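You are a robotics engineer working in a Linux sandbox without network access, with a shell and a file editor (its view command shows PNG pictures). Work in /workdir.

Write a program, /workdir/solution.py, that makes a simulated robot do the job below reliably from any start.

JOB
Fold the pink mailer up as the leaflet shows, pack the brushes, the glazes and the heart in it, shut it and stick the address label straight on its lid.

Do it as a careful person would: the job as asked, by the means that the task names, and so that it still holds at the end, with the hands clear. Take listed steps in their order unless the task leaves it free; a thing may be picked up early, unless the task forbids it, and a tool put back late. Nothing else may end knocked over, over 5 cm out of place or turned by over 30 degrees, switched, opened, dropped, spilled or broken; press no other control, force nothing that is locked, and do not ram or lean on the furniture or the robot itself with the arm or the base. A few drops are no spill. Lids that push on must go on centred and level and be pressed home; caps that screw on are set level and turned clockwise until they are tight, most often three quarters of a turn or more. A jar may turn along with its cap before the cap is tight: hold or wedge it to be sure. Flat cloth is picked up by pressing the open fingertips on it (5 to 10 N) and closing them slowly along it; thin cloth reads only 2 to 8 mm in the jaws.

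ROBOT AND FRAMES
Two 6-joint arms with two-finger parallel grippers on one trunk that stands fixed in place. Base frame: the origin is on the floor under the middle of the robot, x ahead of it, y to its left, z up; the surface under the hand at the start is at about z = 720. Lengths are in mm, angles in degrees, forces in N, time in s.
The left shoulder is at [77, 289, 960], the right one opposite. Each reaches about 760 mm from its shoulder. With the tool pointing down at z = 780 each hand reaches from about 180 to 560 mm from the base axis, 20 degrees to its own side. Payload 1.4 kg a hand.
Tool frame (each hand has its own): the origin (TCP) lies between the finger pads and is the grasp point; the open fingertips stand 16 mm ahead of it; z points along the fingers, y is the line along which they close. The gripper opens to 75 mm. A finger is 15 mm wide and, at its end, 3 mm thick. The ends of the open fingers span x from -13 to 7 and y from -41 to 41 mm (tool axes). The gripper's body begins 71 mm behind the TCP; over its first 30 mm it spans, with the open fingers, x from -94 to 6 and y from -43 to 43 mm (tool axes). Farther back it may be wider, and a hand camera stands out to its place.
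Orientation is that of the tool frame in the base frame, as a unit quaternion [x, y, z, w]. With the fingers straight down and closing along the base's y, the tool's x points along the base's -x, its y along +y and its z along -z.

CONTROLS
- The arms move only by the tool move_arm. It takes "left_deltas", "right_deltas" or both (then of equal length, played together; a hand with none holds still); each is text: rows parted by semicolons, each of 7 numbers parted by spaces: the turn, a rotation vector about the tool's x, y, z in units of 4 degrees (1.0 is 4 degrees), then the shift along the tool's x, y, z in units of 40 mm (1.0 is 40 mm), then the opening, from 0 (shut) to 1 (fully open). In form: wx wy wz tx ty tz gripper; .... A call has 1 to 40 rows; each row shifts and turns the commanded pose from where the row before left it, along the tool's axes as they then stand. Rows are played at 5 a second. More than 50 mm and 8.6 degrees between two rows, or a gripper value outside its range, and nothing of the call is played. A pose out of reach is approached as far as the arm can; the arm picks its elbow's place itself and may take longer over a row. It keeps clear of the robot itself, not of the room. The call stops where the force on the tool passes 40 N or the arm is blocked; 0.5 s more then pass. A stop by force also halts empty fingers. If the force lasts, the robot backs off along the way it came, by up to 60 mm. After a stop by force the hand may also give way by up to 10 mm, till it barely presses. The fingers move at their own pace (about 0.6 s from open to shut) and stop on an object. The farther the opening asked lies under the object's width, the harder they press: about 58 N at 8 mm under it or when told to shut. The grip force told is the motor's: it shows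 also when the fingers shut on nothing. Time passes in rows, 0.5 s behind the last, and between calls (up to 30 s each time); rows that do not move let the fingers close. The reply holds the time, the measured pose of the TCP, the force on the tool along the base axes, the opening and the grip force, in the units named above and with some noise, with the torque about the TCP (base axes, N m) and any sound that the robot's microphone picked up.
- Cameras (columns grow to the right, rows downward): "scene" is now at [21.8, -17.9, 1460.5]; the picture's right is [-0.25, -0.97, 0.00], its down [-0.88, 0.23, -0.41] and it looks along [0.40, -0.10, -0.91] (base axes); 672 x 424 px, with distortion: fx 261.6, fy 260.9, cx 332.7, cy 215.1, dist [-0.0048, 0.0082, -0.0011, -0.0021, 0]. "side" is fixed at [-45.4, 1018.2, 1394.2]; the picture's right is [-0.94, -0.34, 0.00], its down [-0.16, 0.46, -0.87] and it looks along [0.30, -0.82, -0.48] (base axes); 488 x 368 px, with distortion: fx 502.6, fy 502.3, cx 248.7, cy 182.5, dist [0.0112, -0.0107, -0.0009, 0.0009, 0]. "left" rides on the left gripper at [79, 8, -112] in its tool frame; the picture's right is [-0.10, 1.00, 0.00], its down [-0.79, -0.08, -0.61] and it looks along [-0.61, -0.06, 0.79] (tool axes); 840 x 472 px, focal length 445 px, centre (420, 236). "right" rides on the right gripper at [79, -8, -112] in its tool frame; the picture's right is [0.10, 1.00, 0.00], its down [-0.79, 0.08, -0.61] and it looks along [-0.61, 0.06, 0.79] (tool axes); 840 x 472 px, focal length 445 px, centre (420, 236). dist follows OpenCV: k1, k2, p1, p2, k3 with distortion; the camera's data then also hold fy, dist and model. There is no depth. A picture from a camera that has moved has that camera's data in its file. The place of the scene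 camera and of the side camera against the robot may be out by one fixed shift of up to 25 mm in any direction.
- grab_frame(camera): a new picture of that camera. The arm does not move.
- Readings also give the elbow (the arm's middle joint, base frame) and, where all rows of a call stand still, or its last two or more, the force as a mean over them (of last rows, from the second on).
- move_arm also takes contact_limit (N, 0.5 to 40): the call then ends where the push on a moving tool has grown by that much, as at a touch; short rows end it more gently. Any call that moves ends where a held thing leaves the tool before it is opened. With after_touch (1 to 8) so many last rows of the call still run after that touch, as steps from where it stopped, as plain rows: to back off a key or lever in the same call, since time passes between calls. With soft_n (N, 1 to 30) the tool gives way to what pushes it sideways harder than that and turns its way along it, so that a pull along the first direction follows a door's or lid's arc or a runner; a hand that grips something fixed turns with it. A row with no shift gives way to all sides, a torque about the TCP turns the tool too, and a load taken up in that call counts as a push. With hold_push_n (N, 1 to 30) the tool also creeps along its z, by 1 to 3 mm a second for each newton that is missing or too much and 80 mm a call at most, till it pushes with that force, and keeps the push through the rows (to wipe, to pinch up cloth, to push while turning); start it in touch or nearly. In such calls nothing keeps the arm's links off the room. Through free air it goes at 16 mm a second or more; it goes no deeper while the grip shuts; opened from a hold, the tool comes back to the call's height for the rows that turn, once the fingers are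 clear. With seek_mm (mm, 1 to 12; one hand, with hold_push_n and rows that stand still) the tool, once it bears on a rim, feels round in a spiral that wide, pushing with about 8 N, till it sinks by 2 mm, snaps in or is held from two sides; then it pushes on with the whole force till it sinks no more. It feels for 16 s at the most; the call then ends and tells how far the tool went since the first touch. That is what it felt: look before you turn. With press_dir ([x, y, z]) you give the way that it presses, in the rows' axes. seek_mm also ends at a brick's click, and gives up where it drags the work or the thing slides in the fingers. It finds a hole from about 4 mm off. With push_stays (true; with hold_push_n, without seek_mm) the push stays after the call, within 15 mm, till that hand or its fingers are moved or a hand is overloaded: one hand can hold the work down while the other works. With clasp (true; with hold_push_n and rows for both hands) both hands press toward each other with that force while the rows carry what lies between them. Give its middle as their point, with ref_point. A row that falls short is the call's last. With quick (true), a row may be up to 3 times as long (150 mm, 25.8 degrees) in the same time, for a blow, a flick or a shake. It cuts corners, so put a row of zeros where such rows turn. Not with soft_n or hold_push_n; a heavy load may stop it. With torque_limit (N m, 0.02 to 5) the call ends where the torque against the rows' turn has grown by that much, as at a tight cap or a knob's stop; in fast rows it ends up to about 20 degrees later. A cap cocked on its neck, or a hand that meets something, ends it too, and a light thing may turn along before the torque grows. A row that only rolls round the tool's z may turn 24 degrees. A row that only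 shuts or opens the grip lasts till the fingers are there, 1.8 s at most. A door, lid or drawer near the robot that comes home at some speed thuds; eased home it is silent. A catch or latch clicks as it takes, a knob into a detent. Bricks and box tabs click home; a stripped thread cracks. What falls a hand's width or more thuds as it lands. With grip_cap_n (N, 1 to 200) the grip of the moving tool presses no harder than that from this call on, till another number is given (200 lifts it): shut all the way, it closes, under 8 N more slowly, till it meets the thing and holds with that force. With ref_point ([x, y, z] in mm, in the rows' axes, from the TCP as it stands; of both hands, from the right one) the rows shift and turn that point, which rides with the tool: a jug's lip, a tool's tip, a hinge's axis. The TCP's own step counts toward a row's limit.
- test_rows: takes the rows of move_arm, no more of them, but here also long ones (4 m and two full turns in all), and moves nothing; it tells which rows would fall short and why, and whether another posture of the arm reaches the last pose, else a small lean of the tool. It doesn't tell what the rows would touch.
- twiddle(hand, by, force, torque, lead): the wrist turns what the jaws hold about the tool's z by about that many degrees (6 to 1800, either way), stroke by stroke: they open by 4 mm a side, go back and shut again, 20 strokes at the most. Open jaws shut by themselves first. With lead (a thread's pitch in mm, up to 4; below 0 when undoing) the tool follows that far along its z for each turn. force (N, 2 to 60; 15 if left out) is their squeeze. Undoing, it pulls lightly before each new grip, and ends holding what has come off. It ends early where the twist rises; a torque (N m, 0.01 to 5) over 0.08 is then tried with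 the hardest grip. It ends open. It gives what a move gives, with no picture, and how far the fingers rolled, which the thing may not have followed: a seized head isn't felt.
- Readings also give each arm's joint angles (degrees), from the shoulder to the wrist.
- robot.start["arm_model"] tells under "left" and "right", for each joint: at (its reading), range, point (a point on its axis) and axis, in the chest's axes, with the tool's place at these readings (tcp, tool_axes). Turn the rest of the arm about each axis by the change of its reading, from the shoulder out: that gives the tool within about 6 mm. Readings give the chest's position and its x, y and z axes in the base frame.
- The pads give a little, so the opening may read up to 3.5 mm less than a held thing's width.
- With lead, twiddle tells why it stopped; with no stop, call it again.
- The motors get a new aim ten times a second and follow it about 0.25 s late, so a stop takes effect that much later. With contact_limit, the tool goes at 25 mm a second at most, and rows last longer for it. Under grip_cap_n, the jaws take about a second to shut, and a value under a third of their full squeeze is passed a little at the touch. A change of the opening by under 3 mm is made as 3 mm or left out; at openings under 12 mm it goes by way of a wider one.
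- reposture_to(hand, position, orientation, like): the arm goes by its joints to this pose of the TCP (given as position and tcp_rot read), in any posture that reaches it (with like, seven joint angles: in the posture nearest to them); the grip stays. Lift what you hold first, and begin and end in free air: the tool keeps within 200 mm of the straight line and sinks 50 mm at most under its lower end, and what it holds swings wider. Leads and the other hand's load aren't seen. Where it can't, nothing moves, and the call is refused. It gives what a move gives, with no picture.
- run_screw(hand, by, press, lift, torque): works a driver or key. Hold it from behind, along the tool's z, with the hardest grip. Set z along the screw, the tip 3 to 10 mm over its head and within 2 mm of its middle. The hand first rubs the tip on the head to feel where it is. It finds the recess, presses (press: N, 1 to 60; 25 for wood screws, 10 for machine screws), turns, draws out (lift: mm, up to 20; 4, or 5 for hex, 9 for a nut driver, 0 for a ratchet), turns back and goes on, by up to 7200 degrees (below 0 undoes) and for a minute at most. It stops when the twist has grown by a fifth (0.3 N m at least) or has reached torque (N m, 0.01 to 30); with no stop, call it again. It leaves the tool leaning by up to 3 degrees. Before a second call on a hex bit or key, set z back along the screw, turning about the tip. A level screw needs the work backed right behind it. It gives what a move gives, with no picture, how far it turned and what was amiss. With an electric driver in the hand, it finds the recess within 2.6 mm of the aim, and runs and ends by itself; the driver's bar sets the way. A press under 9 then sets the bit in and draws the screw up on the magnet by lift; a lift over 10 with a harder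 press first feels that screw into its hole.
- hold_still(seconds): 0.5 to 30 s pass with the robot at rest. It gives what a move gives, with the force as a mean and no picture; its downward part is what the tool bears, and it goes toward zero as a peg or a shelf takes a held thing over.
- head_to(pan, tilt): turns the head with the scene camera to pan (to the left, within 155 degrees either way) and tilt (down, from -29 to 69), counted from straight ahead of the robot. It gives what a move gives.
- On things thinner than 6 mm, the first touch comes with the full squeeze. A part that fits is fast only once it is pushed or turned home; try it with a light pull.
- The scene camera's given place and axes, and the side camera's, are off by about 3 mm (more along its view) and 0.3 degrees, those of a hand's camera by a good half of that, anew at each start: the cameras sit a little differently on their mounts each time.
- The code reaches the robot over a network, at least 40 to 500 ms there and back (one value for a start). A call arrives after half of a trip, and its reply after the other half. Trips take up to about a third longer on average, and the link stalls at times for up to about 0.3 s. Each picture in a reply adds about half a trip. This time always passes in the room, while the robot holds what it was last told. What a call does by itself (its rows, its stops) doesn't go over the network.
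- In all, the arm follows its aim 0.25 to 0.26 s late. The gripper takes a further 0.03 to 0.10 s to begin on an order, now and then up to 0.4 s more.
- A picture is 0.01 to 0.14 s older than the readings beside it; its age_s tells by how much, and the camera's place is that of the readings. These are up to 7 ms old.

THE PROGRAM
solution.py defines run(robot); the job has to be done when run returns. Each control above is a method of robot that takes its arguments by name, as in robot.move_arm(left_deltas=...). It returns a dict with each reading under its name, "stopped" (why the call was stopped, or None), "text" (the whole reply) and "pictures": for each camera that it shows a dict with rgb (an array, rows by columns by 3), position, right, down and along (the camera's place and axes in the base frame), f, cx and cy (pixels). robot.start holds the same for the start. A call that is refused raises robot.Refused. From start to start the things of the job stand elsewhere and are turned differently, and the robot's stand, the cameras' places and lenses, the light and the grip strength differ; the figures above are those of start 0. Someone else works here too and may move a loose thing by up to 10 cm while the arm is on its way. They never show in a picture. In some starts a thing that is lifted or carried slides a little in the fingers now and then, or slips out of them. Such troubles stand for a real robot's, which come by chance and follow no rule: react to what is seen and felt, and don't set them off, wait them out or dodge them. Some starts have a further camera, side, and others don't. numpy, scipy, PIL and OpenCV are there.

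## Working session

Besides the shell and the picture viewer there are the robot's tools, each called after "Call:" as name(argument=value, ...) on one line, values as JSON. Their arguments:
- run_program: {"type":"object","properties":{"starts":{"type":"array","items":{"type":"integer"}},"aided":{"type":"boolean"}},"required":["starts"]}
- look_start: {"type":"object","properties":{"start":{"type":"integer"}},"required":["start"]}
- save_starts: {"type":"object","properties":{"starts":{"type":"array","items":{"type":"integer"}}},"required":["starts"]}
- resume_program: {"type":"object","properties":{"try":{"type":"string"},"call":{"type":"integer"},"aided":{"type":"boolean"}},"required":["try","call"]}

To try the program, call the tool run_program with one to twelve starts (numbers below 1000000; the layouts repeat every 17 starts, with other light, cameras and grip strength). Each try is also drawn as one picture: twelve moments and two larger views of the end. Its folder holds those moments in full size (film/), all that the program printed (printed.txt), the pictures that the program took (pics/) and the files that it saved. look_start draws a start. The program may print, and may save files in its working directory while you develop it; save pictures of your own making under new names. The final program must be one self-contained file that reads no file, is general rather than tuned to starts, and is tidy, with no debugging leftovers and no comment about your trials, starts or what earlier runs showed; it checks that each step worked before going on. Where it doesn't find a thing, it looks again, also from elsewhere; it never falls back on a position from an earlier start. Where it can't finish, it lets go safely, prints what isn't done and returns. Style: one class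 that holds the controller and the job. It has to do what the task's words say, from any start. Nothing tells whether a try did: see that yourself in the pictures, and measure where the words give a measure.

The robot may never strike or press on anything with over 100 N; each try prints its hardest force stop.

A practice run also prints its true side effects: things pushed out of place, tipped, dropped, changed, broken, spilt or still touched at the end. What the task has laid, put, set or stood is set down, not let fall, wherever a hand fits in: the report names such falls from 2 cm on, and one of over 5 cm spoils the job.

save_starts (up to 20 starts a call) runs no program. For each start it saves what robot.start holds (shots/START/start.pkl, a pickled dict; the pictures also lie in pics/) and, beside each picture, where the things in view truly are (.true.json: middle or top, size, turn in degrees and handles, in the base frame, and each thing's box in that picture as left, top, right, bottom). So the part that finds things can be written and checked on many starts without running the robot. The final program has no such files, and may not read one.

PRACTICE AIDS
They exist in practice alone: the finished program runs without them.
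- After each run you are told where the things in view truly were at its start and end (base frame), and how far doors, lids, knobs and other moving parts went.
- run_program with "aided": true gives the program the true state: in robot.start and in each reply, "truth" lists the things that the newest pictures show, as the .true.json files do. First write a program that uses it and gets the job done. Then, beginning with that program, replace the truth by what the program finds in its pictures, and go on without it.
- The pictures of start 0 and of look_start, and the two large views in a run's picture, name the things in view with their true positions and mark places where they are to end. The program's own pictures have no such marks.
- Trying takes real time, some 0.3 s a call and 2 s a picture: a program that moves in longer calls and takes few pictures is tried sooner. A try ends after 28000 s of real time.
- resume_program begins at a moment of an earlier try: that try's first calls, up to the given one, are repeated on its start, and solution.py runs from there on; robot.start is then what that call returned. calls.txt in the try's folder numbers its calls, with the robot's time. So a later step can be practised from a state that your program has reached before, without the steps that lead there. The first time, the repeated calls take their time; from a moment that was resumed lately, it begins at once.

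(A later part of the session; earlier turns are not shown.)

```bash
cd /workdir && cat dev/c5_fold.py
```

```text
    # ------------------------------------------------------------ folding

    def crease(self, name, folds=None):
        """The true frame of a crease, as it is fixed in the parent panel."""
        return self.box() @ panel_poses({**self.angles(), **(folds or {})})[PANELS[name][0]] @ crease_frame(name)

    @staticmethod
    def straddle(grip, inset, roll, opening):
        """The pose with one fingertip on the card, `inset` inside a crease, and the other one out over the panel."""
        R = ry(grip.lean) @ DOWN @ rz(180 * (grip.flip > 0))
        lowest = min(apply(pose(R=R), [(7, 0, TIP), (-4, 0, TIP)]), key=lambda p: p[2])
        foot = [grip.along, -inset, CARD / 2 + 2.5 * np.sin(np.radians(roll))]
        return grip.frame @ pose(foot, rx(roll)) @ pose(np.array([0, opening / 2, 0]) - lowest, R)

    def pry_grip(self, hand, name):
        """Where along a crease, and how tilted, a hand can pry a panel up."""
        corners = apply(inverse(crease_frame(name)), [(*p, 0) for p in PANELS[name][3]])
        width = corners[:, 1].max()
        edge = corners[corners[:, 1] > width - 0.5, 0]
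        ends = (edge.min() + 12, edge.max() - 12)
        if name == 'front':
            ends = (25, ends[1]) if hand == 'left' else (ends[0], -25)
        frame = self.crease(name)

        def grip(along, lean, flip, roll):
            return SimpleNamespace(hand=hand, name=name, frame=frame, width=width, along=along, lean=lean, flip=flip, roll=roll)

        def plan(*values):
            g = grip(*values)
            poses = [self.straddle(g, 5, roll, 75) for roll in (0, g.roll / 2, g.roll)]
            return [pose([0, 0, 65]) @ poses[0], *poses]

        def merit(along, *_):
            return (apply(frame, [along, width + 8, 0])[0] - self.edge) / 8

        own = [name] + [child for child in CREASES if PANELS[child][0] == name]
        ranges = [(ends[0], np.mean(ends), ends[1]), (-40, 0, 40), (-1, 0, 1), (38 if name == 'front' else 32, 44, 44)]
        return grip(*self.choose(hand, plan, ranges, [dict(opening=75, touch='all', ignore=own)] * 4, merit))

    def finger(self, grip, which):
        """Where the pinning (1) or the working (-1) fingertip is, in the frame of the crease."""
        y = which * (1 if grip.flip > 0 else -1) * self.arms[grip.hand].opening / 2
        return apply(inverse(grip.frame) @ self.tool(grip.hand), [1.5, y, TIP])

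    def rock(self, grip, inset, rolls, gap, load=1.0, lift=0.0, **options):
        """Rolls the hand about the pinning fingertip. `load` is how far toward that finger the push bears."""
        self.arms[grip.hand].bearing = np.array([1.5, (1 if grip.flip > 0 else -1) * gap / 2 * load, TIP])
        path = [pose([0, 0, lift]) @ self.straddle(grip, inset, roll, gap) for roll in np.linspace(*rolls, 5)[1:]]
        self.move(grip.hand, *path, **options)

    def land(self, grip, inset, roll, gap):
        """Sets the pinning fingertip down lightly."""
        T = self.straddle(grip, inset, roll, gap)
        self.move(grip.hand, pose([0, 0, 5]) @ T, opening=gap, step=8, grip_cap_n=200)
        self.settle(grip.hand, tries=2)
        self.move(grip.hand, T, step=3)
        self.rock(grip, inset, (roll, roll), gap, 0, push=[0, 0, -4])

    def tip_up(self, grip, roll):
        """Rolls the hand, so that the working finger takes the edge along by friction. Returns whether it did."""
        arm = self.arms[grip.hand]
        gap, inset = arm.opening, -self.finger(grip, 1)[1]
        for further, pace in ((2, 0.35), (22, 2), (grip.roll, 4)):
            self.rock(grip, inset, (roll, further), gap, swing=pace)
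            roll, held = further, arm.opening > gap - 3 - 0.3 * further
            self.say('rolled', grip.hand)
            if not held:
                break
        else:
            self.take(self.robot.hold_still(seconds=1.5))
        self.rock(grip, inset, (roll, roll), 75, opening=75, push=[0, 0, 0])
        self.rock(grip, inset, (roll, 2), 75, lift=7)
        self.say('back', grip.hand)
        return held

    def pry(self, grip):
        """Lifts a panel that lies flat; the working finger feels its way to the edge first."""
        gap = min(grip.width + 10, 75)
        inset = gap - grip.width - 5
        self.land(grip, inset, -2.5, gap)
        self.rock(grip, inset + 9, (-2.5, -2.5), gap, 0, push=-2.5 * grip.frame[:3, 1] - [0, 0, 4])
        self.rock(grip, -self.finger(grip, 1)[1], (-2.5, -2.5), gap, 0.4, push=[0, 0, -16])
        self.move(grip.hand, opening=0, grip_cap_n=8)
        self.say('shut', grip.hand)
        grip.frame = grip.frame @ pose([0, self.finger(grip, -1)[1] - grip.width, 0])
        return self.tip_up(grip, -2.5)

    def heave(self, grip):
        """Closes the jaws on a slanting panel. Returns True if it slides up; if it sticks, it is tipped up further."""
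        arm = self.arms[grip.hand]
        self.land(grip, 8, 0, 75)
        self.rock(grip, 8, (0, 0), 75, push=[0, 0, -16])
        self.rock(grip, 8, (0, 0), 54, opening=44, ramp=True, step=2, grip_cap_n=10)
        self.move(grip.hand)
        self.say('heave', grip.hand)
        if arm.opening > 50:
            self.rock(grip, -self.finger(grip, 1)[1], (0, 0), arm.opening, opening=0, grip_cap_n=8)
            self.tip_up(grip, 0)
            return False
        self.rock(grip, 8, (0, 4), 10, opening=10, ramp=True, step=2, grip_cap_n=20)
        self.take(self.robot.hold_still(seconds=2))
        self.say('upright', grip.hand)
        self.rock(grip, 8, (4, 2), 75, opening=75, ramp=True, step=4, firm=False)
        self.rock(grip, 8, (2, 2), 75, lift=7, push=[0, 0, 0])
        return True

    def start_fold(self, grip, steep=False):
        """Breaks a crease with one hand, so that the panel stands off the table, a little or steeply."""
        hand, arm, angle = grip.hand, self.arms[grip.hand], self.angles()[grip.name]
        self.approach(hand, [pose([0, 0, 65]) @ self.straddle(grip, 5, 0, 75)], 75)
        grip.frame = self.crease(grip.name)
        if angle < 9:
            angle = 18 if any(self.pry(grip) for _ in range(3)) else 4
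        if steep and angle > 9:
            angle = 48 if any(self.heave(grip) for _ in range(4)) else 25
        arm.bearing = np.array([1.5, 0, TIP])
        self.move(hand, pose([0, 0, 60]) @ arm.goal, step=10, grip_cap_n=200)
        self.loosen(4, 1.5)
        self.expect({grip.name: angle}, 4)
        self.say('pried', hand)
        if angle < 9:
            raise Failed(f'the {grip.name} does not come off the table')

    def lift_inner_wall(self, hand):
        grip = self.pry_grip(hand, hand + ' inner')
        yield
        self.start_fold(grip)
        self.rest(hand)

    def raise_front(self, hand):
        grip = self.pry_grip(hand, 'front')
        yield
        self.start_fold(grip, steep=True)
        self.rest(hand)
        self.watch(('front', 0, 90))

    def overfold_front(self, hand):
        """Takes the front wall deep between the jaws and bends it inward as far as it goes."""
        frame = self.crease('front')

        def plan(along, lean, flip):
            T = self.standing(ry(lean) @ DOWN @ rz(180 * (flip > 0)), np.array([along, 0, 9]))
            aside = pose([0, 33, 0]) @ T
            return [frame @ pose([0, 0, 60]) @ aside, frame @ aside, *[frame @ pose(R=rx(a)) @ T for a in (0, 24, 49, 24, -10)]]

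        stages = [dict(opening=75)] + [dict(opening=75, touch='card')]
        stages += [dict(opening=CARD, touch='card', folds={'front': 90 + a}, ignore=['front']) for a in (0, 24, 49, 24, -10)]
        path = plan(*self.choose(hand, plan, [(-65, -30 * SIDE[hand], 65), (-40, 0, 40), (-1, 0, 1)], stages))
        yield
        path = self.approach(hand, path, 75)
        self.move(hand, path[1], step=8)
        self.settle(hand, tries=2)
        self.move(hand, path[2], opening=8, ramp=True, step=3)
        self.move(hand, opening=0)
        self.say('pinched', hand)
        if not 0.6 < self.arms[hand].opening < 6:
            raise Failed('the fingers missed the front wall')
        self.move(hand, *path[3:5], push=[0, 0, -6], swing=3)
        self.take(self.robot.hold_still(seconds=4))
        self.say('over', hand)
        self.move(hand, *path[5:], push=[0, 0, 0])
        self.move(hand, opening=30, firm=False)
        self.move(hand, pose([0, 0, 70]) @ path[-1], step=10, firm=False)
        self.expect({'front': 77}, 4)
        self.rest(hand)
        self.watch(('front', 0, 110))

    def floor_hold(self, hand, states, avoid, span, force=14, opening=60):
        """Plans how open fingers press the floor down, clear of the panels in these states and of the other hand."""
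        def plan(x, y, heading, lean):
            T = self.standing(rz(heading) @ tilted(lean, 0, 0), apply(self.box(), [x, y, CARD]))
            return [pose([0, 0, 30]) @ T] + [T] * len(states)

        s = SIDE[hand]
        ranges = [np.sort(np.multiply(span, s)), (-35, 0, 35), (-150, 50 * s, 150), (-45, 10, 55)]
        stages = [dict(opening=opening, folds=states[0])] + [dict(opening=opening, touch='all', folds=s) for s in states]
        path = plan(*self.choose(hand, plan, ranges, stages, avoid=avoid))
        return SimpleNamespace(hand=hand, path=path[:2], opening=opening, force=force)

    def wall_hold(self, hand, states, avoid):
        """Plans how shut fingertips hold the tray down on top of a side wall, out of the lid's way."""
        s = SIDE[hand]

        def plan(along, lean):
            T = self.box() @ pose([s * 95, along, 65.5], ry(s * lean) @ rz(90) @ DOWN) @ pose([-1.5, s * 1.5, -TIP])
            return [pose([0, 0, 30]) @ T] + [T] * len(states)

        stages = [dict(opening=0, touch='card')] + [dict(opening=0, touch='card', folds=s, ignore=WALL[hand]) for s in states]
        path = plan(*self.choose(hand, plan, [(-35, -10, 20), (28, 42, 58)], stages, avoid=avoid))
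        return SimpleNamespace(hand=hand, path=path[:2], opening=0, force=11)

    def hold(self, holder):
        above, T = self.shifted(holder.path)
        self.go(holder.hand, above, holder.opening)
        if holder.opening == 0:
            self.move(holder.hand, pose([0, 0, 4]) @ T, step=8)
            self.settle(holder.hand)
        self.move(holder.hand, T, step=6)
        self.move(holder.hand, push=[0, 0, -holder.force])
        self.say('holds', holder.hand)

    @staticmethod
    def standing(R, point):
        """The pose in which the lowest corner of the fingertips is on a point."""
        return pose(point - min(apply(pose(R=R), [(7, 0, TIP), (-4, 0, TIP)]), key=lambda p: p[2]), R)

    def let_go(self, hand):
        self.move(hand, push=[0, 0, 0])
        self.move(hand, pose([0, 0, 30]) @ self.arms[hand].goal, step=10)
        self.rest(hand)

    def contact(self, name, state, stretch, depth=16, upper=False):
        """Where a panel can be pushed: under a stretch of its edge, with the fingertips up to `depth` from it."""
        frame = self.box() @ panel_poses({**self.angles(), **state})[name]
        R = frame[:3, :3] @ crease_frame(name)[:3, :3]
        return SimpleNamespace(name=name, state=state, depth=depth, out=R[:, 1], way=R[:, 2] * (-1 if upper else 1),
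                               ends=apply(frame, [(*p, CARD * upper) for p in stretch]))

    @staticmethod
    def touching(contact, share, R):
        """The pose in which the shut fingers, turned by R, touch a panel at a contact."""
        p = (SHUT_TIP - [1.5, 0, TIP]) @ R.T
        out, high = p @ contact.out, p @ contact.way
        edge = [1 - share, share] @ contact.ends
        lag = 14 if contact.way[2] < 0.5 else np.clip(edge[2] - TABLE - 6, 3, 14)
        depth = out[high > lag].min(initial=contact.depth)
        tip = edge - depth * contact.out - high[out <= depth + 1e-6].max(initial=0) * contact.way
        return pose(tip - R @ [1.5, 0, TIP] - np.clip(10 - depth, 0, 5) * contact.out, R)

    @staticmethod
    def steepness(contact, R):
        """The angle at which the side of the shut fingers, turned by R, runs under the edge of a panel."""
        p = (SHUT_TIP - [1.5, 0, TIP]) @ R.T
        return np.degrees(np.arctan2((p @ contact.out)[p @ contact.way > 14].min(initial=99), 14))

    def push_path(self, hand, contacts, liked, lean):
        """The shut fingers push through these contacts and then give way again.

        `liked` are their first and last tilts. They must `lean` under a low panel, or its edge would lock on them.
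        """
        angles = [contact.state[contact.name] for contact in contacts]
        parts = np.interp(angles, (55, angles[-1]), (0, 1))

        def turns(twist, more, *tilts):
            return [tilted(*[1 - part, part] @ np.reshape(tilts, (2, 2)), twist + part * more) for part in parts]

        def plan(share, *values):
            poses = [self.touching(contact, share, R) for contact, R in zip(contacts, turns(*values))]
            near = pose(7 * contacts[0].out - contacts[0].way) @ poses[0]
            off = pose(-30 * contacts[-1].way) @ poses[-1]
            return [near @ pose([0, 0, -35]), near, *poses, off, off @ pose([0, 0, -35])]

        def merit(_, *values):
            return min([1 + (self.steepness(contact, R) - min(angle + lean, 50 + lean)) / 18
                        for contact, R, angle in zip(contacts, turns(*values), angles) if angle < 100], default=1)

        ranges = [(0, 0.5, 1), (-200, 30 * SIDE[hand], 200), (-90, 0, 90)]
        ranges += [(-65, v, 65) for x, y in liked for v in self.box()[:2, :2] @ [x, y]]
        stages = [dict(opening=0, touch='card', folds=c.state, ignore=[c.name]) for c in (*contacts[:1] * 2, *contacts, *contacts[-1:] * 2)]
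        return plan(*self.choose(hand, plan, ranges, stages, merit))

    def fold_back_ear(self, hand):
        """Pries a back ear up, and pushes it far over while the other hand holds the floor down."""
        s, name = SIDE[hand], hand + ' back ear'
        begun, stretch = self.angles()[name], [(s * 150, 76), (s * 150, 94)]
        grip = self.pry_grip(hand, name) if begun < 9 else None
        states = [{name: angle} for angle in (max(begun, 18), *[a for a in (35, 60, 90, 120, 145, 168) if a > begun + 8])]
        path = self.push_path(hand, [self.contact(name, state, stretch) for state in states], [(-35 * s, 0), (0, 0)], 12)
        holder = self.floor_hold(OTHER[hand], states[::2], self.occupied(hand, path, 0), (-20, 50, 70), 20)
        yield
        if grip:
            self.start_fold(grip)
        path = self.approach(hand, path, 0)
        self.hold(holder)
        self.move(hand, path[1], step=6)
        self.settle(hand, tries=1)
        self.say('near', hand)
        for state, T in zip(states, path[2:-2]):
            contact = self.contact(name, state, stretch)
            slope = np.degrees(np.arcsin(np.clip(-T[:3, 2] @ contact.out, -1, 1)))
            bite = 4.0 * np.clip((70 - slope) / 30, 0, 1) * (state[name] < 70)
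            self.move(hand, T, push=contact.way * spring(name, state[name]) / 45 - bite * contact.out, step=8)
            self.say('push %d' % state[name], hand)
        self.move(hand, push=contact.way * 8)
        self.take(self.robot.hold_still(seconds=2))
        self.say('pressed', hand)
        self.move(hand, *path[-2:], push=[0, 0, 0], step=8)
        self.expect({name: 97}, 4)
        self.rest(hand)
        self.let_go(holder.hand)
        self.watch((name, 0, 110))

    def pinch_path(self, hand, name, states, ignore=(), before=None):
        """The poses in which the fingers come down over a panel, take it by its faces and lead it through these states."""
        before = before or {}
        frames = [state.get('box', self.box()) @ panel_poses({**self.angles(), **state})[name] for state in (before, *states)]

        def plan(u, v, angle, flip, askew, tipped):
            pads = pose([u, v, CARD / 2], rz(angle) @ ry(90) @ rz(90 if flip > 0 else -90))
            tool = pose([2, 0, 10 - TIP])
            over = frames[0] @ pads @ nudge([0, 0, 0, tipped, 0, askew]) @ tool
            return [over @ pose([0, 0, -45]), over] + [frame @ pads @ tool for frame in frames[1:]]

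        stages = [dict(opening=PINCH, folds=before)] * 2 + [
            dict(opening=CARD, touch='card', folds=state, ignore=[name, *ignore]) for state in states]
        return plan(*self.choose(hand, plan, [*self.pads(hand, name), (-1, 0, 1), (-40, 0, 40), (-20, 0, 20)], stages))

    @staticmethod
    def pads(hand, name):
        """The ranges of place and direction, in the flat blank, in which the fingers can take a panel."""
        s = SIDE.get(name.split()[0], SIDE[hand])
        across, along, heading = {
            'back ear': ((133, 136, 139), (88, 96, 103), np.multiply((-30, 15, 70), s) + 90 + 90 * s),
            'front ear': ((130, 136, 140), (-108, -104, -100), (40, 90, 140)),
            'front': ((25, 45, 55), (-114, -110, -106), (50, 90, 130)),
            'flap': ((-20, 35, 58), (276, 282, 286), (-125, -90, -55))}[name.split(maxsplit=1)[-1]]
        return np.sort(np.multiply(across, s)), along, np.sort(heading)

    def pinch(self, hand, name, path):
        """Takes a panel between the fingers, from the first pose of a path on."""
        self.move(hand, path[1], step=8)
        self.move(hand, path[2], opening=10, ramp=True, step=4, swing=6)
        self.settle(hand, tries=1)
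        self.move(hand, opening=0)
        self.say('pinched', hand)
        if not 0.6 < self.arms[hand].opening < 6:
            raise Failed(f'the fingers missed the {name}')

    def unpinch(self, hand):
        self.move(hand, opening=24, push=[0, 0, 0], firm=False)
        self.move(hand, self.arms[hand].goal @ pose([0, 0, -45]), step=10, firm=False)

    def swing(self, hand, name, states, rests):
        """Bends a front ear or the flap far round by its faces, and back to about where it will rest."""
        path = self.pinch_path(hand, name, states, ['front'] * ('ear' in name))
        avoid, holder = self.occupied(hand, path, PINCH), None
        if name == 'flap':
            holder = self.wall_hold(OTHER[hand], states[::3], avoid)
        elif not self.carrier:
            holder = self.floor_hold(OTHER[hand], states[::2], avoid, (0, 90, 160))
        yield
        path = self.approach(hand, path, PINCH)
        if holder:
            self.hold(holder)
        self.pinch(hand, name, path)
        for state, T in zip(states[1:], path[3:]):
            self.move(hand, T, step=8, swing=6)
            self.say('swing %d' % state[name], hand)
            if state[name] == max(other[name] for other in states):
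                self.take(self.robot.hold_still(seconds=4))
        self.unpinch(hand)
        self.expect(rests, 5)
        self.rest(hand)
        if holder:
            self.let_go(holder.hand)
        self.watch((name, 0, 110))

    def fold_front_ear(self, hand):
        name, front = hand + ' front ear', self.angles()['front']
        angles = [a for a in (35, 70, 100, 130) if a > self.angles()[name] - 25]
        return self.swing(hand, name, [{name: a, 'front': max(front, 86)} for a in (*angles, 162, 125, 92)], {name: 90})

    def handles(self):
        """The hands, and the standing panels, by which the mailer can be dragged."""
        folds = self.angles()
        if self.carrier:
            return [(self.carrier, None)]
        if max(folds['left outer'], folds['right outer']) > 80:
            return [(hand, 'front') for hand in HANDS if folds['lid'] < 30]
        return [(hand, side + ' back ear') for hand, side in (('right', 'right'), ('left', 'left'), ('right', 'left'), ('left', 'right'))
                if folds[side + ' back ear'] > 70]

    def drag(self, place, hand, name):
        """Slides the mailer to a place by a standing panel or, without one, by what the hand holds already."""
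        arm, start = self.arms[hand], self.box()
        boxes = [blend(start, self.box(place), share) for share in np.linspace(0, 1, 4)]
        if name:
            path = self.pinch_path(hand, name, [{'box': box} for box in boxes])
        else:
            path = [box @ inverse(start) @ arm.goal for box in boxes[:1] * 2 + boxes]
        yield
        push = arm.push
        if name:
            path = self.approach(hand, path, PINCH)
            self.pinch(hand, name, path)
        self.move(hand, push=[0, 0, 0])
        self.move(hand, *path[3:], step=10, swing=3)
        self.settle(hand)
        self.x[BOX] += place - [*start[:2, 3], np.degrees(np.arctan2(start[1, 0], start[0, 0]))]
        self.say('dragged', hand)
        if name:
            self.unpinch(hand)
            self.rest(hand)
        else:
            self.move(hand, push=push)
        self.loosen(4, 2)
        self.watch()

    def raise_back(self, hand):
        """Raises the back wall by one of its ears, in two goes, and then holds the mailer down by that ear."""
        name, begun = hand + ' back ear', self.angles()['back']
        goes = [(begun, 64), (30, 90)] if begun < 22 else [(begun, 90)]
        paths = [self.pinch_path(hand, name, [{'back': a, name: 92} for a in np.linspace(*go, 5)], before={'back': go[0]})
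                 for go in goes]
        holder = self.floor_hold(OTHER[hand], [{}, {'back': 45}, {'back': 90}],
                                 self.occupied(hand, [T for path in paths for T in path], PINCH), (110, 150, 165), 10)
        yield
        for k, path in enumerate(paths):
            path = self.approach(hand, path, PINCH)
            if k == 0:
                self.hold(holder)
            self.pinch(hand, name, path)
            self.move(hand, *path[3:], push=[0, 0, -2], step=6)
            self.say('raised', hand)
            if k < len(paths) - 1:
                self.move(hand, path[5], path[4], step=6)
                self.unpinch(hand)
                self.expect({'back': 30, name: 93}, 4)
        crease = self.crease('back')
        self.move(hand, crease @ pose(R=rx(6)) @ inverse(crease) @ path[-1], push=[0, 0, -12], step=3)
        self.expect({'back': 89, name: 92}, 2)
        self.carrier = hand
        self.say('down', hand)
        self.let_go(holder.hand)
        self.watch(('back', 0, 96))

    def astride(self, hand, along, height, lean, flip=-1):
        """The pose with one finger on each side of a rolled side wall, leaning toward the front."""
        s = SIDE[hand]
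        R = ry(s * lean) @ DOWN @ rz(180 * (s * flip < 0))
        return self.crease(hand + ' outer') @ pose([-s * along, -3.5, height], R) @ pose([-1.5, 0, -TIP])

    def roll_plan(self, hand):
        """One finger curls a side wall over its ears; the other one then backs the outer wall."""
        outer, top, inner = (f'{hand} {part}' for part in ('outer', 'top', 'inner'))
        frame, s, begun = self.crease(outer), SIDE[hand], self.angles()[inner]
        curl = [(0, 0, begun, 45), (20, 8, 22, 45), (42, 16, 26, 45), (65, 16, 32, 44), (84, 18, 38, 42),
                (84, 28, 62, 36), (86, 32, 90, 32), (89, 35, 114, 30), (90, 55, 123, 28)]
        states = [{outer: a, top: b, inner: c} for a, b, c, _ in curl]
        contacts = [self.contact(inner, state, [(229.3 * s, 50 * s), (229.3 * s, -50 * s)]) for state in states]
        spots = [apply(inverse(frame), c.ends.mean(0) - (61 - row[3]) * c.out) for c, row in zip(contacts, curl)]

        def layout(first_along, lean, last_lean, roll, most):
            for k, (_, y, z) in enumerate(spots):
                wall = CARD / 2 + 38 / np.tan(np.radians(max(curl[k][0], 1)))
                tilt = [roll, (2 * roll + most) / 3, (roll + 2 * most) / 3, most, most][k] if k < 5 else min(
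                    most, np.degrees(np.arctan2(max(z - 42, 0), wall - y)))
                gap = (0, 0, 40, 70)[k] if k < 4 else min(75, (wall - y) / np.cos(np.radians(tilt)))
                R = rx(-tilt) @ ry(s * np.interp(k, (0, 5), (lean, last_lean))) @ DOWN @ rz(180 * (s > 0))
                along = -s * np.interp(k, (0, 4), (first_along, 26))
                tip = pose([along, y, z], R) @ pose([-1.5, 0, -TIP])
                if k < 3:
                    tip = inverse(frame) @ self.touching(contacts[k], 0.5 + along / 100, frame[:3, :3] @ R)
                yield frame @ pose(rx(-tilt)[:, 1] * gap / 2) @ tip, gap

        def plan(*values):
            poses = [T for T, _ in layout(*values)]
            near = pose(8 * contacts[0].out) @ poses[0]
            return [near @ pose([0, 0, -35]), near, *poses, self.astride(hand, 28, 10, 47)]

        stages = [dict(opening=gap, touch='card', folds=state, ignore=WALL[hand]) for state, gap in zip(
            [states[0]] * 2 + states, (0, 0, 0, 0, 40, 70, 66, 52, 38, 25, 10))]
        stages.append(dict(opening=13, touch='card', folds=states[-1], ignore=[*WALL[hand], 'front']))
        ranges = [(-10, 20, 30), (-30, 10, 45), (15, 38, 48), (15, 45, 52), (50, 58, 62)]
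        values = self.choose(hand, plan, ranges, stages)
        return plan(*values), [gap for _, gap in layout(*values)], contacts

    def roll(self, hand):
        """Rolls a side wall over its ears till its tabs click. That hand then takes over holding the mailer."""
        path, gaps, contacts = self.roll_plan(hand)
        holder = None if self.carrier else self.wall_hold(OTHER[hand], [{}], self.occupied(hand, path, 50))
        yield
        path = self.approach(hand, path, 0)
        if holder:
            self.hold(holder)
        self.move(hand, path[1], step=6)
        self.settle(hand, tries=1)
        for k, (T, gap, contact) in enumerate(zip(path[2:], gaps, contacts)):
            push = contact.way * (0.5, 1, 1, 0.5, 0.3, 1, 1.5, 1, 0)[k] - contact.out * (2, 1, 0, 0, 0, 0, 0, 0, 0)[k]
            self.move(hand, T, opening=gap * (k < 8), ramp=True, push=push, step=7, firm=False)
            self.say('roll %d' % k, hand)
        self.take(self.robot.hold_still(seconds=0.5))
        self.say('squeezed', hand)
        if not (4 < self.arms[hand].opening < 22 and self.seat(hand)):
            self.expect({hand + ' outer': 20, hand + ' top': 10, hand + ' inner': 45}, 15)
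            raise Failed(f'the tabs of the {hand} wall do not click')
        self.expect({name: 90 for name in WALL[hand]}, 1.5)
        self.expect({'front': 89, 'back': 89}, 1.5)
        self.move(hand, opening=0, push=[0, 0, -12], firm=False)
        self.withdraw(OTHER[hand])
        self.carrier = hand

    def withdraw(self, hand):
        """Takes a hand off whatever it holds or presses, and away. Goods are set down first."""
        arm = self.arms[hand]
        if len(arm.cargo) and arm.opening > 15:
            depth = apply(arm.goal, [0, 0, TIP])[2] - TABLE
            self.move(hand, pose([0, 0, -depth]) @ arm.goal, step=5, firm=False, contact_limit=8)
        self.move(hand, opening=min(75, arm.opening + 26), push=[0, 0, 0], firm=False, grip_cap_n=200)
        arm.bearing, arm.cargo = np.array([1.5, 0, TIP]), np.zeros((0, 4))
        if arm.goal[2, 3] < TABLE + 200:
            ways = [pose([0, 0, up]) @ arm.goal @ pose([0, 0, -back]) for up, back in ((30, 45), (50, 20), (65, 0), (0, 60))]
            self.move(hand, max(ways, key=lambda T: min(self.joints_for(hand, T)[1], 2)), step=10, firm=False)
        self.carrier = None if self.carrier == hand else self.carrier
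        self.rest(hand)

    def seat(self, hand):
        """Slides down over a rolled wall, presses its ridge with the body of the hand and kneads the tabs home."""
        arm, clicks = self.arms[hand], 0
        self.move(hand, opening=15, firm=False)
        self.move(hand, self.astride(hand, 26, 22, 45), push=[0, 0, -6], step=4, swing=2, firm=False)
        self.say('mid', hand)
        self.move(hand, self.astride(hand, 28, 10, 47), step=3, firm=False)
        self.say('deep', hand)
        arm.bearing = np.array([6, 0, -55.0])
        self.move(hand, push=[0, 0, -18], firm=False)
        self.say('pressed', hand)
        after = 2
        for _ in range(10):
            for opening in (0, 13):
                self.move(hand, opening=opening, firm=False)
                clicks += self.reply['text'].count('click')
                self.say('knead', hand)
            after -= clicks > 0
            if after < 0:
                break
        return clicks > 0
```

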